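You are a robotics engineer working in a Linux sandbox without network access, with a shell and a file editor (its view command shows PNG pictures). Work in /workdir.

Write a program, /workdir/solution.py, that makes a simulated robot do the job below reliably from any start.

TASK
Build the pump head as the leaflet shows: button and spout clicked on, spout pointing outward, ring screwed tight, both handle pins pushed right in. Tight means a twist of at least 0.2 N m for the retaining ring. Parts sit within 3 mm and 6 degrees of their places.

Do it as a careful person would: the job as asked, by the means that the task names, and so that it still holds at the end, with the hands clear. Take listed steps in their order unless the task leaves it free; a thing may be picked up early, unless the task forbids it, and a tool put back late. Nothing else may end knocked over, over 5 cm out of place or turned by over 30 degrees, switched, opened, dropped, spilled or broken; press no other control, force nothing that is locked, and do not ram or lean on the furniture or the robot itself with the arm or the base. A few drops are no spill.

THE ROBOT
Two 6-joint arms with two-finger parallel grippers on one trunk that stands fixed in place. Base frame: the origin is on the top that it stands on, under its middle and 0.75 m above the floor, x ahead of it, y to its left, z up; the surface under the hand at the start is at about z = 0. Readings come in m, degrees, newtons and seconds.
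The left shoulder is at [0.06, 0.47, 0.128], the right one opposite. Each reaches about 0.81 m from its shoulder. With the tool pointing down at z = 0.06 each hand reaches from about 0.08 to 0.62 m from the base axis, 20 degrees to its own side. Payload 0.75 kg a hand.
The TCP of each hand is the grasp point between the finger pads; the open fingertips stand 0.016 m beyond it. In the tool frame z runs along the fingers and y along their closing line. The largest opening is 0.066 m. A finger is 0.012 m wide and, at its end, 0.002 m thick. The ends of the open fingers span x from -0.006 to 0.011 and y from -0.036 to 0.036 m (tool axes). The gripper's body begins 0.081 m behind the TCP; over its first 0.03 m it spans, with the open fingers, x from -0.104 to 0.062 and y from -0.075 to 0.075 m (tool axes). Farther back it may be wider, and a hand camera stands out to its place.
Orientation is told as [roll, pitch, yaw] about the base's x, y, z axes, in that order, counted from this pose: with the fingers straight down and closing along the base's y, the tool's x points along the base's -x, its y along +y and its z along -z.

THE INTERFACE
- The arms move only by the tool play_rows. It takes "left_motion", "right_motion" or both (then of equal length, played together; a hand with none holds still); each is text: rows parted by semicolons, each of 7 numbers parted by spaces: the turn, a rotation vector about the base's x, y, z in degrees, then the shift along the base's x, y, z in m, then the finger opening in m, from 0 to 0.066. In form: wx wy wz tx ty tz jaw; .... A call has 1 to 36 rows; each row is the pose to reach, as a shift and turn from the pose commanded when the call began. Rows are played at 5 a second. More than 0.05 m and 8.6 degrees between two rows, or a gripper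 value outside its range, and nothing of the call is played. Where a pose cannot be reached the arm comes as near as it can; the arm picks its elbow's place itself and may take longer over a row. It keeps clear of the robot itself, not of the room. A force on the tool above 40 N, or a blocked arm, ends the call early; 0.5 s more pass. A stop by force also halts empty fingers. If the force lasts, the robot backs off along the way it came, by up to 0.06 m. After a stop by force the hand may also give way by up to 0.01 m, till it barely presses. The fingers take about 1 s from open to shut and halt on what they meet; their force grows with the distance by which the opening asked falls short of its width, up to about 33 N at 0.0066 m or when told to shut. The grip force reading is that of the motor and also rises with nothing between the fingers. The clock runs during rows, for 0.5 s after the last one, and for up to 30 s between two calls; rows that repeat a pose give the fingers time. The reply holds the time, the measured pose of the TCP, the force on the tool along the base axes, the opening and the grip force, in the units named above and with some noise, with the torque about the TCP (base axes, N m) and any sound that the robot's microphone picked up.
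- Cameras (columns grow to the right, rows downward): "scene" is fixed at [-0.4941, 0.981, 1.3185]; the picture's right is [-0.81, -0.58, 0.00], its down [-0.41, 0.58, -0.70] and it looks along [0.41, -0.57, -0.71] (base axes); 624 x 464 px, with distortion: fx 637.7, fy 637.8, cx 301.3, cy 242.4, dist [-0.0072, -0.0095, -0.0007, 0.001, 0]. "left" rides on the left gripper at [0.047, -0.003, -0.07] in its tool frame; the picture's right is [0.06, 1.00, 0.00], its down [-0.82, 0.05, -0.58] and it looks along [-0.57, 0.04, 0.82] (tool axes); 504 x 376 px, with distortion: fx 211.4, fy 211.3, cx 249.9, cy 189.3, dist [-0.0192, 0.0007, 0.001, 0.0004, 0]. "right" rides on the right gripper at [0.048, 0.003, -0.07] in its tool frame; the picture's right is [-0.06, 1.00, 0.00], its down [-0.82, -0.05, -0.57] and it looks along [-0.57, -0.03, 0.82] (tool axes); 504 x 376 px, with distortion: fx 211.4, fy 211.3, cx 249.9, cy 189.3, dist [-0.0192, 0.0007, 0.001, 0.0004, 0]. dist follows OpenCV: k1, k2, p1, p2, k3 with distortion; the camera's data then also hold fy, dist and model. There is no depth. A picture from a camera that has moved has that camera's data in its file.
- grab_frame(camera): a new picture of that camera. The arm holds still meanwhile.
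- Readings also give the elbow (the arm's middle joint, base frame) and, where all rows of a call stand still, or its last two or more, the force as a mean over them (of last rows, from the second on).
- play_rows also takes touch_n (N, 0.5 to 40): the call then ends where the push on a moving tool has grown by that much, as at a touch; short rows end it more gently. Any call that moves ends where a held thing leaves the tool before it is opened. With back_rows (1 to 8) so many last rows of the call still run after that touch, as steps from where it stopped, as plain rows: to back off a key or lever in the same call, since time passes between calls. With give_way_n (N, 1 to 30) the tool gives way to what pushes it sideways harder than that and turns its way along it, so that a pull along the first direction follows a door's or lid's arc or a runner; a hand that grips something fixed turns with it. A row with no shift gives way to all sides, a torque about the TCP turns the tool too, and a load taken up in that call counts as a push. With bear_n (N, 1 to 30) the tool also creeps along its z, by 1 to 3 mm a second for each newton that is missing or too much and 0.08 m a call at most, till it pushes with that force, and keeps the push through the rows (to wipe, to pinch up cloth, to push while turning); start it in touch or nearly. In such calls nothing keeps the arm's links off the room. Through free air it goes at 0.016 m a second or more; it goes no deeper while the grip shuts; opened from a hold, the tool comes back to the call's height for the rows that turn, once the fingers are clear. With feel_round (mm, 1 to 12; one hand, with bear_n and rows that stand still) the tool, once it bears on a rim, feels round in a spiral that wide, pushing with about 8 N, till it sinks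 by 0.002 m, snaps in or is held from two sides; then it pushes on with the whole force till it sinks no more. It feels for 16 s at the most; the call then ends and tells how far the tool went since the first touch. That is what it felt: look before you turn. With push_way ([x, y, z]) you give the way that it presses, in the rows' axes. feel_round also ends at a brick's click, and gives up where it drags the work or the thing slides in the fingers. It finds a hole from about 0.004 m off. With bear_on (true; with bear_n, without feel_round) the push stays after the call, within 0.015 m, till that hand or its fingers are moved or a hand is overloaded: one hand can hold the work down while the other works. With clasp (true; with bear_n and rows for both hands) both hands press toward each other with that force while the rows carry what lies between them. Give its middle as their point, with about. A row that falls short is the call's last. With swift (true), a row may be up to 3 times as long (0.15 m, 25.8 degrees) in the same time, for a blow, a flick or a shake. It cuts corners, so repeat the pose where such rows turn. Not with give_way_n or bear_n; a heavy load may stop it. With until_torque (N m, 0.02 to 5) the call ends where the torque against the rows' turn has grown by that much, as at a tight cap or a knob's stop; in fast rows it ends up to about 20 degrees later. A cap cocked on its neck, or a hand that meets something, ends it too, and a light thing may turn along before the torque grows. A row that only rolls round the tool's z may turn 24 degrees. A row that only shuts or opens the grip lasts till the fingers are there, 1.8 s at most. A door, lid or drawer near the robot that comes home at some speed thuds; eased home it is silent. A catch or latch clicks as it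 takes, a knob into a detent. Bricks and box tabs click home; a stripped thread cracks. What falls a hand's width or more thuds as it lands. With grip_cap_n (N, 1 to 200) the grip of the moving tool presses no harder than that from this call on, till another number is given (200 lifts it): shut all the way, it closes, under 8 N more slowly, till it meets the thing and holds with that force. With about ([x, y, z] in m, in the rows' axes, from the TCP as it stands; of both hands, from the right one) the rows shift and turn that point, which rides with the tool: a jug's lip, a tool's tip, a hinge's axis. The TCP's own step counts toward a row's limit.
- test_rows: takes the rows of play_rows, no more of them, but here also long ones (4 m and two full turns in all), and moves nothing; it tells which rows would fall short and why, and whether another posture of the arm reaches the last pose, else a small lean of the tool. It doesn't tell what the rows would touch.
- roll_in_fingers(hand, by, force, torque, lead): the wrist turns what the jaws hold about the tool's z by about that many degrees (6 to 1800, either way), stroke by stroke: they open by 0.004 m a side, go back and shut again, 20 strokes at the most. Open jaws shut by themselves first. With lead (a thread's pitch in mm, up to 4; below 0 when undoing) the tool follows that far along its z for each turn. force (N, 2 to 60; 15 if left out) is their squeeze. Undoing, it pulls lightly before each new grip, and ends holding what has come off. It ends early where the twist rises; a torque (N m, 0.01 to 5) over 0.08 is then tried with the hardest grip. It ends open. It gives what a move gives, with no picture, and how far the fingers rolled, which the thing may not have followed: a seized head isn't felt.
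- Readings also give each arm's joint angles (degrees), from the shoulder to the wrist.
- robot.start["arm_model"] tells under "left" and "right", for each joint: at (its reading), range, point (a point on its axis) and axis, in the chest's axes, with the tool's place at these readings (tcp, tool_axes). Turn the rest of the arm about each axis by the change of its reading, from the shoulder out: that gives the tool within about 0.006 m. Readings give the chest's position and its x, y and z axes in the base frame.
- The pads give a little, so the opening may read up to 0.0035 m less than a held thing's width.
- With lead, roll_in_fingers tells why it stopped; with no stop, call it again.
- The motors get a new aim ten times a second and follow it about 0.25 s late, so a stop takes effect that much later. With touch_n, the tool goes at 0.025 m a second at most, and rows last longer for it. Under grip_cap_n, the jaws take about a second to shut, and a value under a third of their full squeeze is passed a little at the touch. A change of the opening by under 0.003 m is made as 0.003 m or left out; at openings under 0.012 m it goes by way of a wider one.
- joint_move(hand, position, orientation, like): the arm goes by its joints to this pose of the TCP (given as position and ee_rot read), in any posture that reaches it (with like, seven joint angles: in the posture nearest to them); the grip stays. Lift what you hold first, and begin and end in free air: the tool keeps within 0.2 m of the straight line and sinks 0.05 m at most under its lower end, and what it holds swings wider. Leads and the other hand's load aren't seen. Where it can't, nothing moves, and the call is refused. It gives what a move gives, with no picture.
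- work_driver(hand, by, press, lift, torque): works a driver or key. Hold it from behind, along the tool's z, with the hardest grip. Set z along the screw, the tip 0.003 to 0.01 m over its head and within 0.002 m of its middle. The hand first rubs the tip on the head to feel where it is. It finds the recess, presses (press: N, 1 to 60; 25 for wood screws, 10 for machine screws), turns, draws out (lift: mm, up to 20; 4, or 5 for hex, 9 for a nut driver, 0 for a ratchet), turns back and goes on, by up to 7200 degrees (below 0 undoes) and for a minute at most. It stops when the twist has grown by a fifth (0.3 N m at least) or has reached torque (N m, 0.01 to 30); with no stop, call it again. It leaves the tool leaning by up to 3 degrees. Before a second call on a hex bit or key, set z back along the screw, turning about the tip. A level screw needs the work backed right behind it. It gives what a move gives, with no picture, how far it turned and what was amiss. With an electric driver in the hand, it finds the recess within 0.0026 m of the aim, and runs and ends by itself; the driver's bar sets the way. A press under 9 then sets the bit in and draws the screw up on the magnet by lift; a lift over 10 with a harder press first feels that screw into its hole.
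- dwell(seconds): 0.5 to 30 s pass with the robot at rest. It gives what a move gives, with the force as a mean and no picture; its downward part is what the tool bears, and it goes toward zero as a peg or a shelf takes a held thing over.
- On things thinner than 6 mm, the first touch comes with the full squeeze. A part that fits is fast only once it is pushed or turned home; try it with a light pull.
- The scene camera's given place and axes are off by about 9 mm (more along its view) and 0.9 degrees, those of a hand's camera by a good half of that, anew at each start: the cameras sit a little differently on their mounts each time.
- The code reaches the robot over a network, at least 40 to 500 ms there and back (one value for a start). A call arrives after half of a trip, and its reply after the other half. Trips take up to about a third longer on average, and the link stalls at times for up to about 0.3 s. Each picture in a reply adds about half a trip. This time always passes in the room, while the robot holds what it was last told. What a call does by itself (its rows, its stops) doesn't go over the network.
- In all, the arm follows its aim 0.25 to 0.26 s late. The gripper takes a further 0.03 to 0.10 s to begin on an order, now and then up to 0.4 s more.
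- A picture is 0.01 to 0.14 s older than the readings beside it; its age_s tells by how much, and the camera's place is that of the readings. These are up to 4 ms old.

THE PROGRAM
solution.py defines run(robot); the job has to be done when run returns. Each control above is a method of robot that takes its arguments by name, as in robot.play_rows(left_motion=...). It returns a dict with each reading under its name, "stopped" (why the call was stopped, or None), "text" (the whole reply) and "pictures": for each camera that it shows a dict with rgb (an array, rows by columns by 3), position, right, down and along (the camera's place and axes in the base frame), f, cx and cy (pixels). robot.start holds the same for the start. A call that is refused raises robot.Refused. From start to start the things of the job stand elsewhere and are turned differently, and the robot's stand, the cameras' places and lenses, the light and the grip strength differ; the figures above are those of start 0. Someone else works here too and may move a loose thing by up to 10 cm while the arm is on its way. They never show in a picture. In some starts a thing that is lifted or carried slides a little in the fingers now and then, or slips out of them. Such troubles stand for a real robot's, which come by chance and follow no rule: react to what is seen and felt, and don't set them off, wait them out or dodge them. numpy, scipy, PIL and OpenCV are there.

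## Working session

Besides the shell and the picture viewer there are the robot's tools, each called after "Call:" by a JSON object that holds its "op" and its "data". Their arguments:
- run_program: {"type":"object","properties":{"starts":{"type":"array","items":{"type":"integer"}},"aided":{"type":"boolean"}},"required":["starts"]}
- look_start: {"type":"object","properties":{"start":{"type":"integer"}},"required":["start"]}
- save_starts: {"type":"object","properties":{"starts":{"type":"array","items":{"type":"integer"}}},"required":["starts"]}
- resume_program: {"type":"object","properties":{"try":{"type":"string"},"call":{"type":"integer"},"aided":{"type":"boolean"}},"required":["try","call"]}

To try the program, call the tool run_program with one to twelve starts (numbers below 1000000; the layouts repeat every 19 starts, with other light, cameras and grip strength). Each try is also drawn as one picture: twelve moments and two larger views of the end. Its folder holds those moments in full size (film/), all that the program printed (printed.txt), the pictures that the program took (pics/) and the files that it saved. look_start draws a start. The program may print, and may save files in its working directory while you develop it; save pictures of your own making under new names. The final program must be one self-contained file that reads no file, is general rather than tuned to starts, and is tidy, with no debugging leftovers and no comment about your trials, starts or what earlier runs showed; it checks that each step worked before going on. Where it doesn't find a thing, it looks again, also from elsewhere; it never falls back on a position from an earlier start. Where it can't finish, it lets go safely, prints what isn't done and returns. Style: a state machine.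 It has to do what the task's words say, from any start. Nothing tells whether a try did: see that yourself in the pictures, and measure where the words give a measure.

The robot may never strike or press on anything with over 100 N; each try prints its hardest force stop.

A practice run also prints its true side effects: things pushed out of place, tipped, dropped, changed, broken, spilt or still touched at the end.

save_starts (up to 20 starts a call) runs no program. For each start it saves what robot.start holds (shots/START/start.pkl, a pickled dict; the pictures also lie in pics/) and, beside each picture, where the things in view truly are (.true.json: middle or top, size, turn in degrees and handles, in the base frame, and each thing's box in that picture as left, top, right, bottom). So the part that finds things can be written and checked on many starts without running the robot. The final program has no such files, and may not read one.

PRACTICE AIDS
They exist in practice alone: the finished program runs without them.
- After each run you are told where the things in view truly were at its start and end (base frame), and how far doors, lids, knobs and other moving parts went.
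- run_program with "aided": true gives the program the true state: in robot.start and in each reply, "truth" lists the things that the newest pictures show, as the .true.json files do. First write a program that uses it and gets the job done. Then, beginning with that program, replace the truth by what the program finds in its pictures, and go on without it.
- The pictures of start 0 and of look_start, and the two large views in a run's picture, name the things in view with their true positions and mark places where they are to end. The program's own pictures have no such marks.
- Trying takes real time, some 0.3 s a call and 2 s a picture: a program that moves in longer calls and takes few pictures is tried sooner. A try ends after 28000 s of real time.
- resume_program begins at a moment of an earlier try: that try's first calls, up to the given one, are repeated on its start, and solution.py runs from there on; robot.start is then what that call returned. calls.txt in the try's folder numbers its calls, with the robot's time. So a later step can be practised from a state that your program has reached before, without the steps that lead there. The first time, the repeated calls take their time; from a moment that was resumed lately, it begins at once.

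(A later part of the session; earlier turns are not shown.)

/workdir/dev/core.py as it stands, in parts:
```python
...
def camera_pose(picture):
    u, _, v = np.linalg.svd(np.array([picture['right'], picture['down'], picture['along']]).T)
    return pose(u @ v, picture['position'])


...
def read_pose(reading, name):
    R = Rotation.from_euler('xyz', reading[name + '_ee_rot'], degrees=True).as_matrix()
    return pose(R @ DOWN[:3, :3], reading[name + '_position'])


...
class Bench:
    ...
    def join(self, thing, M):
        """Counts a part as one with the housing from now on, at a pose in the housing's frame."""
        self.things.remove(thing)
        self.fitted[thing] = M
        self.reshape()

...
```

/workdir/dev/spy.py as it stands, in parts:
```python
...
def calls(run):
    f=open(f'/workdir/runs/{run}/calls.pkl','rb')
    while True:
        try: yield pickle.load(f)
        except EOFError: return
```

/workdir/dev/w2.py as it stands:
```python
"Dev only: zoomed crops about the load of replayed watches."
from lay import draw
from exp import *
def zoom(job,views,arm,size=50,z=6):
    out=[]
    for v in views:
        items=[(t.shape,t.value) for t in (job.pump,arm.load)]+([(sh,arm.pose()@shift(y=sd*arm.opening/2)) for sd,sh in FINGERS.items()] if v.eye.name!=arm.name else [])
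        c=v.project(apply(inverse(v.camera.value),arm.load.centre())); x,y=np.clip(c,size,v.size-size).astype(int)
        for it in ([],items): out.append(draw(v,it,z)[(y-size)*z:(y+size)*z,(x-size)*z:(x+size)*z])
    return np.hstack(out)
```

```bash
cd /workdir; cat src/80_bench.py
```

```text
# ------------------------------------------------------------------------------------------ the bench

SURVEY = [(0, 220, 200, -120, 15), (15, 200, 240, -30, -10), (40, 280, 240, 0, -10), (70, 440, 240, -30, -10),
          (65, 420, 220, 50, 0), (40, 360, 220, -70, 10), (25, 250, 200, 100, 15)]
SAFE_HEIGHT = 85                                             # above everything that may stand on the mat
SNUG = [0.8, 0.25, 1.2, 0.8, 0.8, 1.5]                       # how well a load's place in the fingers is known
SLIPPED = [3, 0.25, 3, 1, 10, 3]
LARGE = ['tray', 'housing', 'handle', 'ring', 'button', 'bellows']
SMALL = ['valve', 'pin', 'pin', 'spout', 'spring']
LEAST_SCORES = collections.defaultdict(lambda: 0.37, housing=0.22, tray=0.27, pin=0.3, spout=0.3)


def lookouts(tilts, distances):
    """Tool poses from which the hand's camera looks at the origin."""
    to_tool = DOWN @ turn(EY, 15) @ shift(-47, 0, 70)
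    return np.array([turn(EZ, around) @ turn(EY, tilt) @ shift(z=away) @ turn(EZ, roll) @ to_tool
                     for around in range(0, 360, 20) for tilt in tilts for away in distances
                     for roll in (0, 35, -35, 180, 145, -145)])


OVERLOOKS = lookouts((25, 40), (240, 280))


class LoadFit:
    """The load of a hand, as its own camera and maybe others show it."""

    def __init__(self, arm, own, views):
        self.arm, self.camera = arm, own.camera
        self.site = Node(self.tool() @ arm.held)
        self.sights = [Sight(view, arm.load.shape, self.site, inverse(arm.grip.site), choose=self.stress, most=MOST)
                       for view in views]

    def stress(self, points, contour):
        """The tip of a pin matters most."""
        return 1 + 2 * (points[:, 2] < 2 * MM) * (self.arm.load.kind == 'pin')

    def tool(self):
        return self.camera.value @ inverse(self.arm.mount.value)

    def held(self):
        return inverse(self.tool()) @ self.site.value

    def tie(self, sigma):
        """The tie that keeps the load where it was taken; it yields most about the axis of the grip's site."""
        def misses():
            d, axis = gap(self.held(), self.arm.taken), self.arm.taken[:3, 2]
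            return np.r_[d[:3], d[3:] - 0.6 * axis * (axis @ d[3:])] / (UNITS * sigma)
        return Tie([self.site, self.camera], misses)

    def search(self, sights):
        """Tries the ways in which the load may have turned and slid between the pads, coarsely and then finely."""
        R, sights = self.tool()[:3, :3], self.sights + [s for s in sights if s.node is not self.site]
        self.site.value = self.tool() @ self.arm.taken
        for turns, reach, step, blur in ((range(-24, 25, 4), 6, 1, 1.5), (np.arange(-6, 7, 1.5), 3, 0.33, 0.6)):
            if self.arm.load.kind not in ROUND:
                slide(sights, [self.site.value @ turn(EZ, a) for a in range(-18, 19)], np.zeros((1, 3)))
            poses = [nudge(self.site.value, np.r_[0, 0, 0, R[:, 1] * a * DEG]) for a in turns]
            slide(sights, poses, grid((reach, step), (0, 1), (reach, step)) * MM @ R.T, blur=blur)

    def take_over(self, slipped):
        arm = self.arm
        arm.held = self.held()
        arm.taken = arm.held if slipped else arm.taken
        arm.load.value = arm.pose() @ arm.point()


class Bench:
    """The two arms and the things before them."""

    def __init__(self, robot):
        self.robot = robot
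        self.arms = left, right = [Arm(robot, name) for name in SIDES]
        left.other, right.other = right, left
        self.things = [Thing(kind) for kind in LARGE + SMALL]
        self.pump, self.fitted = self.thing('housing'), {}   # the fitted parts, with their poses in the housing
        self.part = None                                     # the part whose turn it is
        self.ground, self.scenery = np.ones(PLAN.shape[:2], np.uint8), np.zeros((0, 3))

    def thing(self, kind):
        return next((t for t in self.things if t.kind == kind), None)

    def holder(self, thing):
        return next((arm for arm in self.arms if arm.load and arm.load is thing), None)

    def free_arms(self):
        return [arm for arm in self.arms if not arm.load]

    def standing(self):
        return [t for t in self.things if not t.lost and not self.holder(t)]

    def join(self, thing, M):
        """Counts a part as one with the housing from now on, at a pose in the housing's frame."""
        self.things.remove(thing)
        self.fitted[thing] = M
        self.reshape()

    def single_out(self, thing):
        """Counts a fitted part as a thing of its own again."""
        thing.value = self.pump.value @ self.fitted.pop(thing)
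        self.things.append(thing)
        self.reshape()

    def reshape(self):
        outer = [(t.shape, M) for t, M in self.fitted.items() if t.kind not in ('valve', 'spring')]
        self.pump.shape = SHAPES['housing'].joined(outer)

    def obstacles(self, near=None, but=None):
        """Dots on all that a hand has to keep clear of; dense only about one place, if one is given."""
        dots = np.vstack([t.dots() for t in self.standing() if t is not but] + [self.scenery[:0]])
        if near is None:
            return np.vstack([dots[::5], self.scenery])
        away = np.linalg.norm(dots[:, :2] - near[:2], axis=1)
        scenery = self.scenery[np.linalg.norm(self.scenery[:, :2] - near[:2], axis=1) < 0.3]
        return np.vstack([dots[away < 0.07], dots[(away >= 0.07) & (away < 0.3)][::8], scenery])

    # ---- looking

    def sweep(self, arm):
        """Views of an arm's half of the bench; the arm begins and ends parked."""
        views = []
        for place in SURVEY:
            arm.swing(arm.joints(polar(arm.side, *place)))
            views.append(arm.look())
        arm.swing(arm.joints(parking(arm)))
        return views

    def take_stock(self):
        """Looks the bench over with both hand cameras, finds how the arms are off and where the things lie."""
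        views = [arm.view(self.robot.start['pictures'][arm.name], arm.q, arm.opening) for arm in self.arms]
        for arm in self.arms:
            arm.home(arm.joints(parking(arm)))
        for arm in self.arms:
            views += self.sweep(arm)
            arm.find_mount([view for view in views if view.eye is arm])
        line_up(views)
        for kinds, reaches in ((LARGE, (6, 4, 3)), (SMALL, (3, 2))):
            for thing in (t for t in self.things if t.kind in kinds):
                self.locate(thing, views)
                if thing.kind == 'tray':
                    self.ground = open_ground(views, self.standing())
            bundle(views, self.standing(), reaches)
        self.ground = open_ground(views, self.standing())
        self.scenery = scenery(self.ground)

    def locate(self, thing, views, within=np.inf, hints=()):
        """Looks for a lost thing in some views, within a distance of where it was."""
        near = np.linalg.norm(PLAN - thing.centre()[:2], axis=2) < within
        found = find(thing, views, self.standing(), cv2.erode(self.ground, disc(0.01)) * near, hints)
        if found and found.score > 0.85 * LEAST_SCORES[thing.kind]:
            thing.value, thing.lost = found.value, False
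            if thing is self.pump:
                self.refit(thing, views, 4, None)

    def overlook(self, place, count):
        """Views of a place from above, from several sides, by the free hand that is best placed for it."""
        poses, views = pose(p=place * [1, 1, 0]) @ OVERLOOKS, []
        arm = min(self.free_arms(), key=lambda arm: np.percentile(arm.strain(poses).clip(0, 9), 20))
        self.park(arm.other)
        dots = np.vstack([self.obstacles(), arm.other.dots()])
        cameras, costs = (poses @ arm.mount.value)[:, :3, 3], arm.strain(poses)
        for _ in range(count):
            _, k = cheapest(costs, lambda k: 0 if clearance(poses[k], dots, OPEN, OPEN) > 15 else np.inf)
            if k is not None:
                self.travel(arm, poses[k], OPEN)
                views.append(arm.look())
                costs = costs + 4 * ramp(np.linalg.norm(cameras - cameras[k], axis=1), 0.2, 0)
        return views

    def refit(self, thing, views, reach=12, turns=(0, -6, 6, -12, 12)):
        """Fits a thing to some views near where it was; returns False if they show that it is not there.

        With no turns to try, it may be turned any way."""
        for arm in self.arms:
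            if arm.load and arm.load is not thing:
                arm.load.value = arm.pose() @ arm.point()
        before, sights = thing.value, sights_of(thing, views, [t for t in self.things if not t.lost])
        if len(paint_marks(sights)) < 4:
            return True
        if self.holder(thing):
            slide(sights, [before], grid(*[(min(reach, 6), 1)] * 3) * MM)
            adjust(sights, [tie(thing, thing.value.copy(), [3, 3, 3, 1.5, 1.5, 1.5])], (4, 2, 2))
        else:
            shifts = grid(*[(reach, 1 + reach / 40)] * 2, (3 + reach / 8, 3)) * MM
            if turns is None:
                slide(sights, [before], shifts)
                orient(sights)
                turns, shifts = (0, -4, 4), grid((3, 1), (3, 1), (0, 1)) * MM
            upright = thing.kind in ROUND and abs(before[2, 2]) > 0.9
            slide(sights, [thing.spun(a) for a in turns[:1 if upright else None]], shifts)
            adjust(sights, [thing.resting(sinking=3)], (4, 2, 2))
        if not shown(thing, sights):
            thing.value = before
        return thing.value is not before

    def fit(self, thing, *details, **more):
        if not self.refit(thing, *details, **more):
            thing.mirages.append(thing.centre())
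            raise Lost(thing)

    def fit_load(self, arm, view):
        """Finds how the load sits in the fingers, from the hand's own picture."""
        load = LoadFit(arm, view, [view])
        sights = load.sights + [Sight(view, t.shape, fixed(t), weight=0) for t in self.standing() if t is self.pump]
        view.camera.free = False
        adjust(sights, [load.tie(SNUG)])
        load.take_over(improve(sights, [load.tie(SLIPPED)], lambda: load.search(sights), 0.1, load.sights))

    # ---- moving

    def travel(self, arm, M, opening=None, floor=SAFE_HEIGHT):
        """Takes the hand to a pose by the first way that keeps well clear of all, or else by the clearest."""
        if arm.joints(M) is None:
            raise Trouble(f'the {arm.name} arm cannot reach there')
        dots, load = np.vstack([self.obstacles(), arm.other.dots()]), arm.load_box()
        widths = min(arm.opening, opening or OPEN), max(arm.opening, opening or 0)
        ends = [(N, clearance(N, dots, *widths, load)) for N in (arm.pose(), M)]

        def lack(N):
            wanted = min([14] + [room - 1 + 0.1 * distance(N, end) for end, room in ends])
            return wanted - clearance(N, dots, *widths, load)

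        best = 9, None
        for corners in detours(arm, M, floor * (np.linalg.norm(gap(M, arm.pose())[:2]) > 0.04)):
            path = np.array([arm.q] + joint_path([arm.q] + corners))
            best = min(best, (max(lack(arm.tool(q)) for q in [*path, *(path[1:] + path[:-1]) / 2]), corners), key=first)
            if best[0] <= 0:
                break
        if best[1] is None:
            raise Trouble(f'the {arm.name} arm finds no clear way')
        arm.swing(*best[1], opening=opening)

    def park(self, arm):
        """Takes an arm out of the other one's way."""
        if distance(arm.pose(), parking(arm)) > 40:
            self.travel(arm, parking(arm))


def detours(arm, M, floor):
    """Ways to a pose that rise to a height or more, as the joint readings at their corners; the plainest first.

    A way may begin by backing off, pass the arm's parking place, and end along the fingers."""
    heights = [height for height in (0, 40, SAFE_HEIGHT, 105, 130, 160, 200, 240) if height >= floor]
    for parks, out, back, height in itertools.product((0, 1), (0, 50), (0, 50), heights):
        start, end = arm.pose() @ shift(z=-out), M @ shift(z=-back)
        corners = [arm.joints(start) if out else arm.q, arm.raised(start, height), *[arm.joints(parking(arm))] * parks,
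                   arm.raised(end, height), arm.joints(end), arm.joints(M)]
        if all(q is not None for q in corners):
            yield corners


def parking(arm):
    return polar(arm.side, 5, 240, 240) @ shift(z=100 if arm.load else 0)


def paint_marks(sights):
    return [mark for sight, others in (covering(sights) if sights else []) for mark in sight.paint_marks(others)]


def shown(thing, sights):
    """Whether the pictures show a thing's edges and paints where it is thought to be; no clear view may deny it."""
    score = min([mean_score(sights)] + [1.6 * sight.score for sight in sights if sight.count > 25])
    return score > LEAST_SCORES[thing.kind] and np.mean(paint_marks(sights) + [0]) > 0.35


def scenery(ground):
    """Dots on the robot's column and on a slope, as steep as the leaflet, that rises over all unknown ground."""
    depth = cv2.distanceTransform(1 - ground, cv2.DIST_L2, 3)[::5, ::5] * CELL
    k = (depth > 0) & (depth < 0.15) & (PLAN[::5, ::5, 0] > -0.08)
    column = [circle(np.interp(z, (0.065, 0.12), (0.05, 0.02)), 16) + z * EZ for z in np.arange(0, 0.4, 0.015)]
    return np.vstack([np.c_[PLAN[::5, ::5][k], 0.02 + 1.5 * depth[k]], *column])
```

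```bash
cd /workdir; cat src/82_plans.py src/85_hands.py
```

```text
# ------------------------------------------------------------------------------------------- planning

# A part's seats in the housing; how far out along its axis it enters and is fed to; how well it is aimed;
# the cost of a view that is good enough for that; and how far from its seat it may end up.
Fit = collections.namedtuple('Fit', 'seats entry stages tolerance view leeway')
FITS = {
    'valve': Fit([shift(z=14)], 12, [4], [0.6, 0.6, 1, 1.5, 1.5, 30], 1.5, [3, 3, 3]),
    'spring': Fit([shift(z=20)], 9, [3], [0.8, 0.8, 1, 1.5, 1.5, 30], 1.5, [3, 3, 3]),
    'bellows': Fit([shift(z=20)], 34, [28, 15, 1.5], [0.5, 0.5, 1, 0.7, 0.7, 30], 1.5, [3, 3, 3]),
    'button': Fit([shift(z=58)], 8, [2], [0.5, 0.5, 1, 1, 1, 30], 1.5, [4, 4, 4]),
    'ring': Fit([shift(z=52)], 10, [0.5], [0.5, 0.5, 1, 0.6, 0.6, 30], 1.5, [3, 3, 3]),
    'spout': Fit([shift(64.2, 0, 18.9)], 11, [6], [0.4, 0.4, 1, 1, 1, 1], 1, [4, 4, 4]),
    'handle': Fit([shift(z=27.7)], 16.5, [13, 5, 0.5], [1, 0.4, 1, 0.6, 0.6, 0.5], 1, [1.8, 3, 3]),
    'pin': Fit([shift(0, side * 30, 35.3) @ turn(EX, -side * 90) for side in (1, -1)],
               24, [20, 13, 7], [0.4, 0.4, 1, 1, 1, 30], 0.75, [3, 3, 18]),
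}
CLICKING = 'button', 'spout'
HANDLE_GAP = 4                                               # the handle comes down this far short of its stops
APPROACH = shift(-18, 0, -50)                                # from a grip to the pose at which its thing is looked at
MIDDLE = np.array([0.27, 0, 0])                              # where both hands work with ease
STANCES = np.array([pose(p=MIDDLE + spot) @ turn(EZ, yaw)
                    for spot in grid((0.17, 0.02), (0.21, 0.02), (0, 1)) for yaw in range(0, 360, 30)])
MEETINGS = np.array([pose(p=MIDDLE + spot + EZ * z) @ turn(EZ, yaw) @ turn(EX, roll) @ turn(EY, pitch)
                     for spot in grid((0.1, 0.1), (0.1, 0.1), (0, 1)) for z in (0.09, 0.14, 0.2, 0.3)
                     for yaw, roll, pitch in grid((40, 20), (15, 15), (20, 20))])
LOOKOUTS = lookouts((30, 42, 54, 66), (140, 165, 200, 245, 300))
PIN_HEAD = shift(z=35)

Route = collections.namedtuple('Route', 'cost arm grip tool first meeting')        # first: the other hand's grip, if any
Option = collections.namedtuple('Option', 'cost arm grip tool above seat route')   # poses in the housing's frame


def effort(arm, M):
    """The cost of one or many tool poses: the arm's strain and the tool's lean."""
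    lean = np.arccos(np.clip(-M[..., 2, 2], -1, 1)) / DEG
    return arm.strain(M) + np.where(lean < 56, (lean / 25) ** 2, np.inf)


def price(option, stances):
    """The cost of an option with the pump at one or many poses."""
    return option.cost + effort(option.arm, stances @ option.tool) + 0.3 * option.arm.strain(stances @ option.above)


class Planner(Bench):
    """Chooses hands, grips and places."""

    def takings(self, thing, families):
        """For each free arm and each family of grips, the easiest way to take a thing where it lies."""
        dots, mat = self.obstacles(thing.centre(), thing), thing.lowest() / MM * (thing.lowest() < 5 * MM)
        for arm, family in itertools.product(self.free_arms(), families):
            tools = thing.value @ np.array([grip.tool for grip in family])
            cost, k = cheapest(effort(arm, tools) + 0.3 * arm.strain(tools @ APPROACH),
                               lambda k: cramped(tools[k], dots, family[k], family[k].wide, mat))
            if k is not None:
                yield Route(cost, arm, family[k], family[k].tool, None, None)

    def holds(self, thing, families):
        """The ways to have a thing in a hand with a grip of some families, the easiest first."""
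        arm = self.holder(thing)
        if arm:
            return [Route(0, arm, arm.grip, inverse(arm.point()), None, None) for f in families if arm.grip in f]
        return sorted(self.takings(thing, families), key=first)

    def passing(self, giving, grips):
        """The easiest way for the other hand to take a part over with one of some grips, or None."""
        giver, taker, dots = giving.arm, giving.arm.other, self.obstacles()
        fingers, best = apply(giving.tool, hand_dots(round(giving.grip.width + 6))), None
        for grip in grips:
            a, b = giving.tool[:3, 2], grip.tool[:3, 2]
            room = min(clearance(grip.tool @ back, fingers, grip.width, grip.wide, mat=-1000)
                       for back in (np.eye(4), APPROACH)) if angle(a, b) > 70 else 0
            least = 4 + giving.cost + 3 * ramp(room, 8, 2) + (angle(b, -EZ) / 25) ** 2
            if room > 2 and (best is None or least < best.cost - 1):
                across = unit(b - a) * giver.side
                up = unit(np.cross(across, np.cross(0.01 * giving.tool[:3, 0] - a - b, across)))
                X = MEETINGS @ inverse(pose(np.c_[np.cross(across, up), across, up], grip.site[:3, 3]))
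                hands = (giver, X @ giving.tool), (taker, X @ grip.tool), (taker, X @ grip.tool @ APPROACH)
                over_pump = ramp(np.linalg.norm(X[:, :2, 3] - self.pump.value[:2, 3], axis=1), 0.13, 0.06)
                cost, k = cheapest(sum(arm.strain(M) for arm, M in hands) + 6 * X[:, 2, 3] + over_pump, lambda k: max(
                    0 if clearance(M[k], dots, 0, OPEN) > 25 else np.inf for _, M in hands))
                if k is not None and (best is None or least + cost < best.cost):
                    best = Route(least + cost, taker, grip, grip.tool, giving.grip, X[k])
        return best

    def free_seats(self, kind):
        return [seat for seat in FITS[kind].seats
                if all(t.kind != kind or distance(M, seat) > 30 for t, M in self.fitted.items())]

    def seat_of(self, part):
        """The free seat in which a part sits, by what was last seen and heard of it; else None."""
        for seat in self.free_seats(part.kind) if part.clicked or part.kind not in CLICKING else []:
            M = inverse(self.pump.value @ seat) @ part.value
            turned = angle(M[:3, 2], EZ) if part.kind in ROUND else np.linalg.norm(log_turn(M[:3, :3])) / DEG
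            if (abs(M[:3, 3]) / MM < FITS[part.kind].leeway).all() and turned < (10 if part.kind == 'pin' else 6):
                return seat

    def on_pump(self, part):
        return np.linalg.norm((part.centre() - self.pump.value[:3, 3])[:2]) < 0.08 and part.lowest() > 12 * MM

    def fittings(self, thing):
        """The options for bringing a part to a free seat: at once, or else by way of the other hand."""
        options = self.seatings(thing, self.holds(thing, FITTING[thing.kind]))
        if all(option.cost + (angle(option.tool[:3, 2], -EZ) / 25) ** 2 > 3 for option in options):
            givings = self.holds(thing, SHIFTING[thing.kind] + FITTING[thing.kind])
            for family in FITTING[thing.kind]:
                routes = filter(None, (self.passing(giving, family) for giving in givings))
                options += self.seatings(thing, sorted(itertools.islice(routes, 4), key=first)[:2])
        return options

    def seatings(self, thing, routes):
        fit, options, spins = FITS[thing.kind], [], SPINS if thing.kind in ROUND else [0]
        for route, seat, spin in itertools.product(routes, self.free_seats(thing.kind), spins):
            seat = shift(-HANDLE_GAP * (thing.kind == 'handle')) @ seat @ turn(EZ, spin)
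            tool, outside = seat @ shift(z=fit.stages[-1]) @ route.tool, seat @ shift(z=fit.entry + 9)
            if tool[2, 2] < -0.55:
                cost = route.cost / 2 + cramped(tool, self.pump.shape.dots, route.grip, route.grip.width + 4)
                above = shift(z=SAFE_HEIGHT + 6 - outside[2, 3] / MM) @ outside @ route.tool
                options.append(Option(cost, route.arm, route.grip, tool, above, seat, route))
        return [option for option in options if option.cost < np.inf]

    def pokings(self, arm, seat):
        """The options for pushing on the head of a pin with an edge of the shut fingers."""
        head, options = seat @ PIN_HEAD, []
        for swing, lean, (spin, x) in itertools.product(range(-30, 31, 15), (30, 40, 50), ((0, 7.9), (180, -1.9))):
            edge = shift(x, 0, TIP_Z)
            tool = (pose(p=head[:3, 3]) @ turn(EZ, heading(head[:3, 2]) + swing) @ turn(EY, lean) @ turn(EZ, spin)
                    @ DOWN @ inverse(edge))
            above = pose(p=0.03 * head[:3, 2] + 0.05 * EZ) @ tool
            options.append(Option((swing / 30) ** 2 + (50 - lean) / 30, arm, Grip(edge, 0, 0), tool, above, seat, None))
        return options

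    def screwings(self):
        """The options for taking the ring from straight above."""
        grips = [Grip(shift(z=62), 59.8, 5, spin, pad=0) for spin in range(0, 360, 5)]
        return [Option(0, arm, grip, grip.tool, grip.tool @ shift(z=-35), None, None)
                for arm in self.arms for grip in grips]

    def easiest(self, options):
        """The cost of the best of some options with the pump where it stands, and that option."""
        def hindrance(k):
            option = options[k]
            M = self.pump.value @ option.tool
            tight = 0.5 * cramped(M, self.obstacles(M[:3, 3], self.pump), option.grip, option.grip.width + 4)
            if not option.route or tight == np.inf:
                return tight
            return tight + 2 * max(0, self.lookout_for(option)[0] - FITS[self.part.kind].view)

        cost, k = cheapest(np.array([price(option, self.pump.value) for option in options]), hindrance)
        return cost, None if k is None else options[k]

    def crowding(self, stances):
        """The cost of places for the pump that are out of the way or near other things."""
        dots, spots = self.obstacles(but=self.pump), stances[:, :2, 3]
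        room = 118 if any(t.kind == 'ring' for t in self.fitted) else 90
        gaps = [cKDTree(dots[dots[:, 2] > low * MM, :2]).query(spots)[0] / MM - radius
                for low, radius in ((0, 60), (8.5, 80), (24, room), (120, 135))]
        return np.sum(((spots - MIDDLE[:2]) / 0.13) ** 2, 1) + 2 * ramp(np.min(gaps, 0), 12, -25), np.min(gaps[:2], 0)

    def trouble_at(self, stance, teams):
        """The cost of a step with the pump at some pose, with all that would hinder the hands and their sight."""
        now, self.pump.value = self.pump.value, stance
        cost = min(sum(self.easiest(role)[0] for role in team) for team in teams)
        self.pump.value = now
        return cost

    def pump_move(self, teams):
        """A better place for the pump, if moving it is worth while: arm, grip and goal; else None.

        Each team lists roles that have to be filled at once, and each role lists its options."""
        stances = np.vstack([[self.pump.value], STANCES])
        costs, gaps = self.crowding(stances)
        staying = costs[0] + 2 * self.trouble_at(self.pump.value, teams)
        stances, costs = STANCES[gaps[1:] > 5], costs[1:][gaps[1:] > 5]
        least = np.min([sum(functools.reduce(np.minimum, (price(o, stances) for o in role), np.inf + costs)
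                            for role in team) for team in teams], 0)
        families = FITTING['pump' if any(t.kind == 'ring' for t in self.fitted) else 'housing']
        routes = list(self.takings(self.pump, singly(families)))
        if not routes:
            return None
        carrying = 0.25 * np.array([route.cost + effort(route.arm, stances @ route.tool) for route in routes])
        costs += carrying.min(0) + 2 * np.linalg.norm(stances[:, :3, 3] - self.pump.value[:3, 3], axis=1)
        rough, best = costs + 2 * least, (staying - 2.5, None)
        for _ in range(16):
            k = rough.argmin()
            if rough[k] < best[0]:
                route, total = routes[carrying[:, k].argmin()], costs[k] + 2 * self.trouble_at(stances[k], teams)
                best = min(best, (total, (route.arm, route.grip, stances[k])), key=first)
                rough[np.linalg.norm((stances - stances[k])[:, :2] * [1, 1, 1, 8], axis=(1, 2)) < 0.6] = np.inf
        return best[1]

    def lookout_for(self, option):
        """The cost of the pose from which the other hand best sees a part about to enter its seat, and that pose."""
        part, watcher, around = self.part.shape, option.arm.other, self.pump.dots()
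        goal = self.pump.value @ option.seat @ shift(z=FITS[self.part.kind].entry + 2.5)
        M, target = goal @ option.route.tool, apply(goal, part.centre * [0, 0, 0.5])
        around = around[np.linalg.norm(around - target, axis=1) < 0.02 + part.radius]
        marks = np.vstack([apply(goal, part.dots[part.few]), around[np.linspace(0, len(around) - 1, 140).astype(int)]])
        covers = np.vstack([hand(round(option.grip.width)).triangles(M), part.triangles(goal),
                            self.pump.shape.triangles(self.pump.value)])
        worker = [apply(N, hand_dots(OPEN)) for N in (M, self.pump.value @ option.tool, self.pump.value @ option.above)]
        dots = np.vstack([self.obstacles(target), *worker])
        poses = pose(p=target) @ LOOKOUTS
        cameras = (poses @ watcher.mount.value)[:, :3, 3]

        def unseen(k):
            if clearance(poses[k], dots, OPEN, OPEN) < 12:
                return np.inf
            x, y, z = apply(inverse(poses[k] @ watcher.mount.value), marks).T
            blocks = np.vstack([covers, hand(OPEN).triangles(poses[k])]) - cameras[k]
            seen = (abs(x) < 1.1 * z) & (abs(y) < 0.8 * z) & ~hidden(marks - cameras[k], blocks)
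            return -0.7 * np.log(np.clip(seen.reshape(2, -1).mean(1) / 0.35, 0.01, 1)).sum()

        blur = np.linalg.norm(cameras - target, axis=1) / (0.4 + abs(unit(cameras - target) @ M[:3, 1]))
        cost, k = cheapest(0.3 * watcher.strain(poses) + np.log(blur / 0.1), unseen)
        return cost, None if k is None else poses[k]

    def free_spot(self, arm):
        """A pose in which to lay the load on the bare mat, tilted as it is held, where it is easy to take again."""
        M, shape, dots = arm.pose() @ arm.point(), arm.load.shape, self.obstacles()
        M[:3, 3] -= apply(M, shape.centre) * [1, 1, 0] + apply(M, shape.corners)[:, 2].min() * EZ
        steps = grid((0.15, 0.03), (0.21, 0.03), (0, 1))
        spots = MIDDLE + 0.15 * arm.side * EY + steps
        free = cKDTree(dots[:, :2]).query(spots[:, :2])[0] - shape.radius
        costs = np.sum((steps / 0.12) ** 2, 1) + 10 * ramp(free, 0.05, 0) + arm.strain(np.array([pose(DOWN[:3, :3], p) for p in spots]))
        goals = np.array([pose(p=spot) @ turn(EZ, yaw) @ M for spot in spots for yaw in range(0, 360, 30)])
        tools = goals @ inverse(arm.point())
        _, k = cheapest(np.repeat(costs, 12) + arm.strain(tools), lambda k: cramped(tools[k], dots, arm.grip, OPEN, -100))
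        if k is None:
            raise Trouble(f'there is no free spot for the {arm.load.kind}')
        return goals[k]
# ------------------------------------------------------------------------------- taking and setting down

class Hands(Planner):
    """Takes, passes and sets down things."""

    def take(self, arm, thing, grip):
        """Looks at a thing from close by and closes the fingers on it, on the bench or in the other hand."""
        giver, views = self.holder(thing), []
        if not giver:
            self.park(arm.other)
        for back, reach in ((APPROACH, 25), (shift(z=-22), 4)):
            M = thing.value @ grip.tool @ back
            arm.line(M) if views else self.travel(arm, M, grip.wide)
            views.append(arm.look())
            self.fit(thing, views, reach)
            if thing.kind in ROUND:                          # no picture tells how it is turned about its axis
                thing.value = thing.value @ turn(EZ, gap(inverse(thing.value) @ M, grip.tool)[5] / DEG)
        M, tray = thing.value @ grip.tool, self.thing('tray')
        if not giver and not tray.lost and cv2.dilate(footprint(tray), disc(0.02))[cells(M[:3, 3])]:
            self.refit(tray, views, 4, [0])
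        if clearance(M, self.obstacles(M[:3, 3], thing), grip.width, grip.wide, mat=-5) < -2:
            raise Trouble(f'there is no room for this grip on the {thing.kind}')
        arm.way_out = M @ shift(z=-35)
        arm.settle(M @ shift(z=-14), [1.2, 1, 3, 2, 2, 3], tries=3)
        M = M @ shift(z=min(1.5 * thing.misses, 3))
        arm.line(M, speed=5)
        arm.settle(M, [1, 1, 0.8, 2, 2, 3], tries=4)
        self.grasp(arm, thing, grip)
        miss = gap(inverse(arm.pose()) @ thing.value @ grip.site, grip.held)
        arm.load, arm.grip, arm.way_out, thing.misses = thing, grip, None, 0
        thing.mirages.clear()
        arm.taken = arm.held = nudge(grip.held, miss * [1, 0, 1, 0, 1, 0])
        if giver:
            self.let_go(giver, 6)
        else:
            if thing.kind == 'pin' and self.on_pump(thing):  # its tip may be in a hole
                arm.line(pose(p=12 * MM * thing.value[:3, 2]) @ arm.pose(), speed=3)
            arm.line(shift(z=9 if thing is self.pump else 22) @ arm.pose(), speed=6)
        self.fit_load(arm, arm.look())

    def grasp(self, arm, thing, grip):
        """Shuts the fingers and checks that they meet the thing's width."""
        arm.fingers(0)
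        if abs(arm.opening + 1.3 - grip.width) > 3:
            thing.misses += 1
            if thing.misses % 2 == 0 and not self.holder(thing):
                thing.mirages.append(thing.centre())
                thing.lost = True
            raise Trouble(f'the fingers closed to {arm.opening:.1f} mm on the {thing.kind}')

    def let_go(self, arm, wider=8):
        """Opens the fingers and draws them back."""
        if arm.load:
            arm.drop()
        arm.way_out = arm.pose() @ shift(z=-30)
        arm.fingers(arm.opening + 1.5 + wider)
        arm.leave()

    def set_down(self, arm, goal):
        """Stands the load on the mat."""
        self.travel(arm, shift(z=9) @ goal @ inverse(arm.point()), floor=0 if arm.load is self.pump else 40)
        self.fit_load(arm, arm.look())
        arm.line(shift(z=-1.5) @ goal @ inverse(arm.point()), speed=4)
        self.let_go(arm)

    def unload(self, arm):
        """Frees a hand: its load goes to a free spot, or else onto what is right below it."""
        try:
            self.set_down(arm, self.free_spot(arm))
        except Trouble:
            if not arm.load:
                raise
            dots, others = apply(arm.pose() @ arm.point(), arm.load.shape.dots), self.obstacles()
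            below = others[cKDTree(dots[:, :2]).query(others[:, :2])[0] < 0.01, 2].max(initial=0)
            arm.line(pose(p=min(below - dots[:, 2].min(), 0) * EZ) @ arm.pose(), speed=6)
            self.let_go(arm)

    def hand_over(self, thing, route):
        """Passes a part to the other hand, which takes it with another grip."""
        giver = route.arm.other
        self.park(route.arm)
        self.travel(giver, route.meeting @ inverse(giver.point()))
        self.fit_load(giver, giver.look())
        self.take(route.arm, thing, route.grip)
```

```bash
cd /workdir/dev; cat runner.py; echo ------; cat w1.py; echo ------; cat pl.py; echo -----; cat spy.py
```

```text
"Dev only: runs the state machine with a checkpoint before each state and a log in log.txt."
from exp import *
import traceback
def tr(robot,name):
    return ' '.join('(%d %d %d y%d t%d)'%(*np.round(np.array(c)/MM),y,t) for c,y,t,_ in true(robot,name))
LAST={}
def instrument(job,log):
    def wrap(name,after):
        f=getattr(Job,name)
        def g(self,*a,**k):
            try: r=f(self,*a,**k)
            except Trouble as e: log('   ',name,'!!',e,after(self,a,None)); raise
            log('   ',name,after(self,a,r)); return r
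        setattr(Job,name,g)
    sh,fi,im=core.shown,core.find,core.improve
    def shown(t,sights):
        LAST['shown']='sc %s paint %.2f'%(np.array([s.score for s in sights if s.weight]),np.mean(paint_marks(sights)+[0])); return sh(t,sights)
    def find(*a):
        r=fi(*a); LAST['find']=r.score if r else -1; return r
    def improve(sights,*a):
        r=im(sights,*a); LAST['scores']=np.array([s.score for s in sights if s.weight]); return r
    core.shown,core.find,core.improve=shown,find,improve
    def pic(b,views,name):
        if PICS[0]: snap(b,views,'p%04d_%s'%(b.robot.n,name),2)
    def fitlog(b,a,r):
        t=a[0]
        if t.lost: snap(b,a[1],'lost%04d_%s'%(b.robot.n,t.kind),2)
        return '%s %s at %s yaw %d true %s'%(t.kind,LAST.pop('shown',''),(t.centre()/MM).round(),heading(t.value[:3,0]),tr(b.robot,NAME.get(t.kind,t.kind)))
    wrap('fit',fitlog)
    def watchlog(b,a,r):
        if r: pic(b,r,'watch')
        return '%d %s sc %s true %s | %s'%(b.robot.n,b.off(a[0].load,b.option.seat).round(1) if a[0].load else '',LAST.get('scores'),tr(b.robot,NAME[b.part.kind]),tr(b.robot,'housing'))
    wrap('watch',watchlog)
    wrap('take',lambda b,a,r:'%s %s w %.1f z %s held %s'%(a[0].name,a[1].kind,a[0].opening,a[0].pose()[:3,2],(gap(a[0].held,a[2].held)/UNITS).round(1) if a[0].load else ''))
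    def mlog(b,a,r):
        t=a[0]; snap(b,a[1],'m%04d_%s'%(b.robot.n,t.kind),2); off=min((b.off(t,s) for s in FITS[t.kind].seats),key=lambda o:np.linalg.norm(o[:3]))
        return '%s off %s %s true %s | %s'%(t.kind,off.round(1),LAST.pop('shown',''),tr(b.robot,NAME[t.kind]),tr(b.robot,'housing'))
    wrap('measure',mlog)
    wrap('locate',lambda b,a,r:'%s lost %s sc %.2f at %s z %s true %s'%(a[0].kind,a[0].lost,LAST['find'],(a[0].centre()/MM).round(),a[0].value[:3,2],tr(b.robot,NAME.get(a[0].kind,a[0].kind))))
    wrap('press_home',lambda b,a,r:'%s F %s'%(r,a[0].force))
    wrap('screw_stroke',lambda b,a,r:'%s'%r)
PICS=[0]
def go(robot,run=None,tag=None,until=None,pics=0,before=None):
    robot=Spy(robot); f=open('log.txt','w'); PICS[0]=pics
    def log(*a): print(*a,file=f,flush=True)
    job=restore(robot,f'{run}_start{here()}',tag) if run else Job(robot); instrument(job,log)
    state=getattr(job,tag.split('_',1)[1]) if run else job.survey
    if before: state=before(job) or state
    real=sys.stdout
    class Tee:
        def write(s,x): real.write(x); f.write(x); f.flush()
        def flush(s): pass
    sys.stdout=Tee()
    try:
        while state:
            name=state.__name__
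            if name!='choose': log('==',robot.n,'t',robot.last.get('clock'),name,job.steps[:1]); save(job,f'{robot.n}_{name}')
            if until and until(job,name): break
            state=job.advance(state)
    except Exception: log(traceback.format_exc()); print(traceback.format_exc()[-400:])
    sys.stdout=real
------
"Dev only: replays the watches of recorded inserts and compares with the truth."
from rp import *
from w2 import zoom
from multiprocessing import Pool
def errors(job,arm):
    k=job.part.kind; T=true(job.robot,NAME[k]); H=true(job.robot,'housing')
    if not T or not H: return None
    P=job.pump.value; h=apply(P,SHAPES['housing'].centre); est=arm.load.centre()-h
    t=min(T,key=lambda t:np.linalg.norm(np.array(t[0])-H[0][0]-est))
    Rt=turn(EZ,H[0][1]-90)[:3,:3]
    e=(P[:3,:3].T@est-Rt.T@(np.array(t[0])-H[0][0]))/MM
    return e,angle(arm.load.value[:3,2],P[:3,2]),t[2],(heading(P[:3,0])-H[0][1]+90+180)%360-180 if k in ROUND else (heading(arm.load.value[:3,0])-heading(P[:3,0])-t[1]+H[0][1]+180)%360-180
def one(a):
    run,t=a; job,it=state(run,t); arm=job.option.arm; out=[]; last=None; count=0
    if not arm.load: return out
    if RESET: arm.taken=arm.held=nudge(arm.grip.held,gap(arm.taken,arm.grip.held)*[1,0,1,0,0,0]*(abs(gap(arm.taken,arm.grip.held)[4])<1.5*DEG))
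    for t_ in job.fitted:
        if t_.kind=='ring' and job.part.kind!='ring': job.fitted[t_]=shift(z=46.5); job.reshape()
    job.lookout=None
    for n,a in it:
        try:
            if a is arm.other and last==(n-1,arm):
                if count==0: job.fit(job.pump,[a.look()],25,turns=range(-6,7,2))
                GAIN.clear(); t0=time.time(); vs=job.watch(arm,[6,1.5,0.5][min(count,2)]); count+=1; e=errors(job,arm)
                out.append((run[-7:],n,job.part.kind,job.off(arm.load,job.option.seat)[2],e,np.array(SC),np.array(GAIN[-2:]),gap(arm.held,arm.grip.held)/UNITS,time.time()-t0))
                if n in PIC: snap(job,vs,f'/workdir/v/w{n}'); cv2.imwrite(f'/workdir/v/z{n}.png',zoom(job,vs,arm,40,5))
                if count>=MAXN: break
        except Trouble as e: out.append((run,n,str(e))); break
        last=n,a
    return out
GAIN=[]; _im=core.improve
def improve(sights,ties,search,margin,judges):
    s=mean_score(judges); r=_im(sights,ties,search,margin,judges); GAIN.append(mean_score(judges)-s); SC[:]=[x.score for x in sights if x.weight]; return r
core.improve=improve; SC=[]
RESET=False; MAXN=int(os.environ.get('N',5)); PIC=[int(x) for x in os.environ.get('PIC','').split()]
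if __name__=='__main__':
    kinds=[a for a in sys.argv[1:] if a in NAME] or list(NAME); runs=[a for a in sys.argv[1:] if '_start' in a]
    jobs=[(r,t) for r in runs for t in tags(r,['insert']) if restore(None,r,t).part.kind in kinds]
    E=[]
    with Pool(2) as p:
        for out in p.imap(one,jobs):
            for o in out:
                if len(o)==3: print(*o)
                elif o[4] is None: print(*o[:3])
                elif E.append(np.r_[o[4][0],(o[4][1]-o[4][2]),o[4][3]]) or not os.environ.get('Q'): print('%s %d %-7s out %5.1f err %s tilt %4.1f/%d yaw %4.1f sc %s gain %s held %s'%(*o[:4],o[4][0].round(1),*o[4][1:],(o[5]*100).astype(int),(o[6]*100).astype(int),o[7][[0,2,4,5]].round(1)))
    E=abs(np.array(E)); print(len(E),'med',np.median(E,0),'p80',np.percentile(E,80,0),'p95',np.percentile(E,95,0))
------
"pin inserts of a run: estimated offset against truth in the housing's frame"
import sys,re; sys.path.insert(0,'/workdir/dev')
from exp import *
run=sys.argv[1]; lo,hi=(int(sys.argv[2]),int(sys.argv[3])) if len(sys.argv)>2 else (0,1e9); C={n:r.get('truth') for n,name,k,r in calls(run)}; on=False
for l in open(f'/workdir/runs/{run}/log.txt'):
    if l.startswith('=='):
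        n=int(l.split()[1]); on="['pin" in l and lo<=n<=hi
        if on and ('insert' in l or 'check' in l): print('\n=',n,l.split()[4],end=': ')
    elif on and l.strip().startswith('watch') and '!!' not in l:
        n=int(l.split()[1]); off=np.array(re.search(r'\[([^]]*)\]',l).group(1).split(),float); T=(C[n] or [])+(C[n-1] or [])
        h=[t for t in T if 'housing' in t['name']][0]; H=pose(p=h['centre'][:2]+[0])@turn(EZ,h['yaw']-90)@shift(-0.4)
        P=[(apply(inverse(H),t['centre'])/MM,t) for t in T if 'pin' in t['name']]
        hd=[t for t in T if 'carrying' in t['name']]
        if off[2]<40 and P and abs(off[1])<9:
            p,t=min(P,key=lambda p:abs(abs(p[0][1])-47.5-off[2])+abs(p[0][0]))
            print('%d o%.0f(%.0f,%.0f,%.0f t%d)'%(n,off[2],p[0],abs(p[1])-47.5,p[2]-35.3,t['tilt']-90)+('' if not hd or abs(hd[0]['yaw']-h['yaw'])<2 else 'H%d'%(hd[0]['yaw']-h['yaw'])),end=' ')
    elif on and not l.startswith('   '): print('\n',l.strip(),end='')
print()
-----
"Dev only: wraps the robot, logging all calls."
import pickle,time,numpy as np
np.set_printoptions(precision=2,suppress=True,linewidth=200)
class Spy:
    def __init__(s,robot,n=0): s.robot=robot; s.start=robot.start; s.Refused=robot.Refused; s.n=n; s.log=open('calls.pkl','wb'); s.truth=robot.start.get('truth'); s.last=robot.start
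    def __getattr__(s,name):
        def call(**k):
            s.n+=1; r=getattr(s.robot,name)(**k)
            if r.get('truth'): s.truth=r['truth']
            s.last=r; pickle.dump((s.n,name,k,r),s.log); s.log.flush(); return r
        return call
def calls(run):
    f=open(f'/workdir/runs/{run}/calls.pkl','rb')
    while True:
        try: yield pickle.load(f)
        except EOFError: return
```

```bash
cd /workdir; cat runs/035_start14/marks.txt | tail -30; ls runs/035_start14 | head -80 | tr '\n' ' '
```

```text
394_check 394
396_arrange 396
418_fetch 418
431_fetch 431
431_insert 431
466_check 466
468_arrange 468
468_fetch 468
485_fetch 485
485_insert 485
519_check 519
521_arrange 521
540_fetch 540
555_fetch 555
555_insert 555
767_recover 767
771_arrange 771
771_fetch 771
771_insert 771
855_recover 855
859_arrange 859
859_fetch 859
859_insert 859
889_check 889
891_arrange 891
912_pinch 912
947_recover 947
949_arrange 949
949_pinch 949
986_finish 986
calls.pkl calls.txt film film.png log.txt m0089_valve.png m0130_spring.png m0174_bellows.png m0215_button.png m0258_ring.png m0396_spout.png m0468_handle.png m0521_pin.png m0891_pin.png m0947_pin.png m0986_pin.png marks.txt pics printed.txt solution.py state_0_survey.pkl state_104_fetch.pkl state_104_insert.pkl state_128_check.pkl state_130_arrange.pkl state_130_fetch.pkl state_143_fetch.pkl state_143_insert.pkl state_172_check.pkl state_174_arrange.pkl state_174_fetch.pkl state_188_fetch.pkl state_188_insert.pkl state_213_check.pkl state_215_arrange.pkl state_215_fetch.pkl state_228_fetch.pkl state_228_insert.pkl state_256_check.pkl state_258_screw.pkl state_284_screw.pkl state_307_screw.pkl state_330_arrange.pkl state_330_fetch.pkl state_342_fetch.pkl state_361_fetch.pkl state_361_insert.pkl state_394_check.pkl state_396_arrange.pkl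 state_418_fetch.pkl state_431_fetch.pkl state_431_insert.pkl state_466_check.pkl state_468_arrange.pkl state_468_fetch.pkl state_485_fetch.pkl state_485_insert.pkl state_48_arrange.pkl state_48_fetch.pkl state_519_check.pkl state_521_arrange.pkl state_540_fetch.pkl state_555_fetch.pkl state_555_insert.pkl state_59_fetch.pkl state_59_insert.pkl state_767_recover.pkl state_771_arrange.pkl state_771_fetch.pkl state_771_insert.pkl state_855_recover.pkl state_859_arrange.pkl state_859_fetch.pkl state_859_insert.pkl state_87_check.pkl state_889_check.pkl state_891_arrange.pkl state_89_arrange.pkl state_89_fetch.pkl state_912_pinch.pkl 
```

```bash
cd /workdir/dev; export OMP_NUM_THREADS=1 OPENBLAS_NUM_THREADS=1; cat > q1.py <<'E'
"creep of the watcher's readings and of its picture"
from exp import *
run,lo,hi,name=sys.argv[1],int(sys.argv[2]),int(sys.argv[3]),sys.argv[4]
first=None
for n,nm,k,r in calls(run):
    if lo<=n<=hi and nm=='grab_frame' and k['camera']==name:
        p=r['pictures'][name]; C=camera_pose(p); g=cv2.cvtColor(p['rgb'],cv2.COLOR_RGB2GRAY).astype(np.float32)
        if first is None: first=C,g
        # feature flow of the background
        pts=cv2.goodFeaturesToTrack(first[1].astype(np.uint8),200,0.01,8)
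        p2,st,err=cv2.calcOpticalFlowPyrLK(first[1].astype(np.uint8),g.astype(np.uint8),pts,None)
        d=(p2-pts)[st[:,0]>0,0]
        print(n,(gap(C,first[0])/UNITS).round(2),np.median(d,0).round(2),p.get('age_s'))
    if n>hi: break
E
grep -n "insert\|watch" ../runs/035_start14/log.txt | sed -n '/555/,$p' | head -8 | cut -c1-150; python3 - <<'E'
from exp import *
for n,nm,k,r in calls('035_start14'):
    if 555<=n<=600: print(n,nm,k.get('camera') or [x for x in k if 'motion' in x],end='; ')
    if n>600:break
E
```

```text
180:== 555 t None insert ['pin']
183:    watch 566 [-1.9 60.  34.4 -0.8  0.1 -0.6] sc [0.59 0.55 0.46 0.53 0.66 0.47] true (227 -25 35 y-41 t93) (347 40 95 y0 t88) | (274 2 27 y-151 t
184:    watch 569 [ 0.6  0.4 31.1 -0.8  0.4  0.1] sc [0.57 0.52 0.62 0.6  0.64 0.8 ] true (227 -25 35 y-41 t93) (343 41 37 y20 t89) | (274 2 27 y-151 
185:    watch 580 [ 1.   2.1 26.7 -0.1 -0.6  0. ] sc [0.47 0.48 0.65 0.39 0.27 0.15] true (227 -25 35 y-41 t93) (340 36 37 y-66 t90) | (274 2 27 y-151
186:    watch 588 [ 0.9 -1.2 24.3 -0.6  0.1 -0.1] sc [0.44 0.46 0.62 0.5  0.3  0.06] true (227 -25 35 y-41 t93) (339 36 36 y8 t89) | (274 2 27 y-151 t
187:    watch 591 [ 0.3  0.1 26.3  0.1  0.5 -0.5] sc [0.44 0.44 0.64 0.46 0.34 0.45] true (227 -25 35 y-41 t93) (341 37 37 y-71 t90) | (274 2 27 y-151
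188:    watch 594 [-0.2  1.3 21.8 -0.   0.5 -0. ] sc [0.42 0.43 0.61 0.48 0.33 0.  ] true (226 -26 35 y-44 t93) (338 33 39 y-14 t90) | (274 2 27 y-151
189:    watch 597 [-0.3 -0.7 21.2 -0.3  1.  -0.1] sc [0.42 0.41 0.58 0.56 0.33 0.  ] true (220 -28 35 y33 t94) (332 30 38 y-29 t90) | (268 -1 27 y-151
555 grab_frame left; 556 play_rows ['left_motion']; 557 play_rows ['left_motion']; 558 play_rows ['left_motion']; 559 play_rows ['right_motion']; 560 play_rows ['right_motion']; 561 play_rows ['right_motion']; 562 grab_frame right; 563 play_rows ['right_motion']; 564 grab_frame right; 565 grab_frame left; 566 grab_frame right; 567 play_rows ['left_motion']; 568 grab_frame left; 569 grab_frame right; 570 play_rows ['left_motion']; 571 play_rows ['left_motion']; 572 play_rows ['left_motion']; 573 play_rows ['left_motion']; 574 play_rows ['left_motion']; 575 play_rows ['left_motion']; 576 play_rows ['left_motion']; 577 play_rows ['left_motion']; 578 play_rows ['left_motion']; 579 grab_frame left; 580 grab_frame right; 581 play_rows ['left_motion']; 582 play_rows ['left_motion']; 583 play_rows ['left_motion']; 584 play_rows ['left_motion']; 585 play_rows ['left_motion']; 586 play_rows ['left_motion']; 587 grab_frame left; 588 grab_frame right; 589 play_rows ['left_motion']; 590 grab_frame left; 591 grab_frame right; 592 play_rows ['left_motion']; 593 grab_frame left; 594 grab_frame right; 595 play_rows ['left_motion']; 596 grab_frame left; 597 grab_frame right; 598 play_rows ['left_motion']; 599 play_rows ['left_motion']; 600 play_rows ['left_motion']; 
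```

```bash
cd /workdir/dev; export OMP_NUM_THREADS=1 OPENBLAS_NUM_THREADS=1; python3 q1.py 035_start14 564 640 right
```

```text
564 [0. 0. 0. 0. 0. 0.] [0. 0.] 0.056
566 [ 0.    0.1   0.1   0.01 -0.03  0.  ] [ 0.02 -0.06] 0.035
569 [ 0.2   0.2   0.8   0.07 -0.11 -0.  ] [ 0.19 -0.26] 0.033
580 [ 0.2   0.5   2.3   0.16 -0.27  0.  ] [ 0.3  -0.38] 0.032
588 [ 0.2   0.5   2.8   0.2  -0.33  0.01] [ 0.33 -0.52] 0.05
591 [ 0.6   0.3   2.7   0.2  -0.36  0.  ] [ 0.39 -0.59] 0.048
594 [ 0.6   0.3   2.8   0.21 -0.37  0.  ] [ 0.32 -0.59] 0.041
597 [ 0.6   0.3   2.9   0.21 -0.38  0.  ] [ 0.23 -0.55] 0.026
608 [ 0.3   0.3   3.5   0.25 -0.43  0.02] [ 0.25 -0.64] 0.049
618 [ 0.3   0.3   3.8   0.27 -0.46  0.03] [ 0.25 -0.59] 0.032
627 [ 0.3   0.3   3.9   0.28 -0.48  0.03] [ 0.25 -0.61] 0.039
630 [ 0.3   0.3   3.9   0.28 -0.49  0.03] [ 0.24 -0.65] 0.035
633 [ 0.3   0.3   4.    0.29 -0.49  0.04] [ 0.25 -0.65] 0.034
```

```bash
cd /workdir/dev; export OMP_NUM_THREADS=1 OPENBLAS_NUM_THREADS=1; python3 - <<'E'
from exp import *
for n,nm,k,r in calls('035_start14'):
    if n in(578,579):
        print(n,nm,[x for x in r if x!='truth']); print(r['text'][:600])
    if n>600:break
E
cat > q2.py <<'E'
"creep of an arm that is not commanded, between its last move and later pictures"
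from exp import *
for run in sys.argv[1:]:
    last={}; out=[]
    for n,nm,k,r in calls(run):
        for name in SIDES:
            moved=name+'_motion' in k or k.get('hand')==name
            if name+'_position' not in r: continue
            if moved:
                if name in last and last[name][2]>8: out.append((last[name][0],name,last[name][2],(gap(last[name][3],last[name][1])/UNITS)))
                last[name]=[n,read_pose(r,name),0,None]
            elif name in last: last[name][2]+=1; last[name][3]=read_pose(r,name)
    print(run,' '.join('%d%s:%.1f'%(n,nm[0],np.linalg.norm(d[:3])) for n,nm,c,d in out))
E
python3 q2.py 035_start14 035_start17 035_start13
```

```text
578 play_rows ['stopped', 'text', 'clock', 'left_position', 'left_ee_rot', 'left_contact_force', 'left_torque', 'left_gripper_width', 'left_grip_force', 'left_joint angles', 'left_elbow', 'right_position', 'right_ee_rot', 'right_contact_force', 'right_torque', 'right_gripper_width', 'right_grip_force', 'right_joint angles', 'right_elbow', "left joints allow a turn about the tool's z of", 'chest position', 'chest axes', 'pictures']
clock: 1118.8
left_position: [0.3478, 0.0394, 0.0511]
left_ee_rot: [1.4, -11.8, -149.4]
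left_contact_force: [0.8, -1.3, 0.4]
left_torque: [0.15, 0.07, -0.04]
left_gripper_width: 0.0115
left_grip_force: 26.9
left_joint angles: [51.7, 37.2, 0.0, 69.0, 12.3, 74.2, -101.0]
left_elbow: [0.2023, 0.2899, 0.3311]
right_position: [0.3874, -0.0537, 0.1227]
right_ee_rot: [-1.3, -54.6, 118.3]
right_contact_force: [1.5, 1.2, -0.9]
right_torque: [0.02, -0.01, 0.01]
right_gripper_width: 0.066
right_grip_force: 0.1
right_joint angles: [34.0, 31.2, 0.0, 81.4, 58.5, 71.4, -105.9]
right_elbow: [0.2311, -0.355, 0
579 grab_frame ['stopped', 'text', 'taken', 'pictures']
taken
035_start14 2r:2.3 25l:0.9 65l:1.6 92r:1.3 113r:2.2 133l:0.8 150l:1.5 177l:1.3 195l:1.7 217l:0.7 238l:0.9 261r:1.0 345l:1.5 372l:0.9 399r:0.9 421l:1.0 439l:2.9 471r:0.5 493r:2.5 524l:1.6 543r:0.6 563r:4.0 781r:3.3 868r:2.4 894l:0.8
035_start17 2r:2.5 25l:1.9 48r:2.3 68r:1.1 91r:0.6 111r:2.1 132l:0.4 150l:1.3 176r:0.5 199r:1.8 221l:1.6 239l:0.9 259r:1.1 382l:2.4 426r:0.6 449l:0.3 468l:2.3 513r:0.9 534r:1.6 613r:2.1 679l:0.6 700r:0.4 722r:2.6 750l:1.0 807r:1.2 851r:2.6 968r:2.1 1012r:0.3 1026l:0.6 1048r:0.4 1089l:2.5 1162l:1.3 1217l:1.0 1266l:3.1 1363l:2.8 1423r:1.0 1452l:2.8
035_start13 2r:1.9 25l:1.5 106l:0.5 143l:1.0 163l:4.1 194l:2.1 213l:0.9 237l:0.8 278l:1.0 361r:0.8 399l:2.4 423l:0.5 460l:3.1 494r:0.5 515l:2.4 612l:2.6 696l:2.6 725l:0.7 769l:0.8 808l:0.7 848l:0.5 903l:0.6 920r:1.0 939r:1.7
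```

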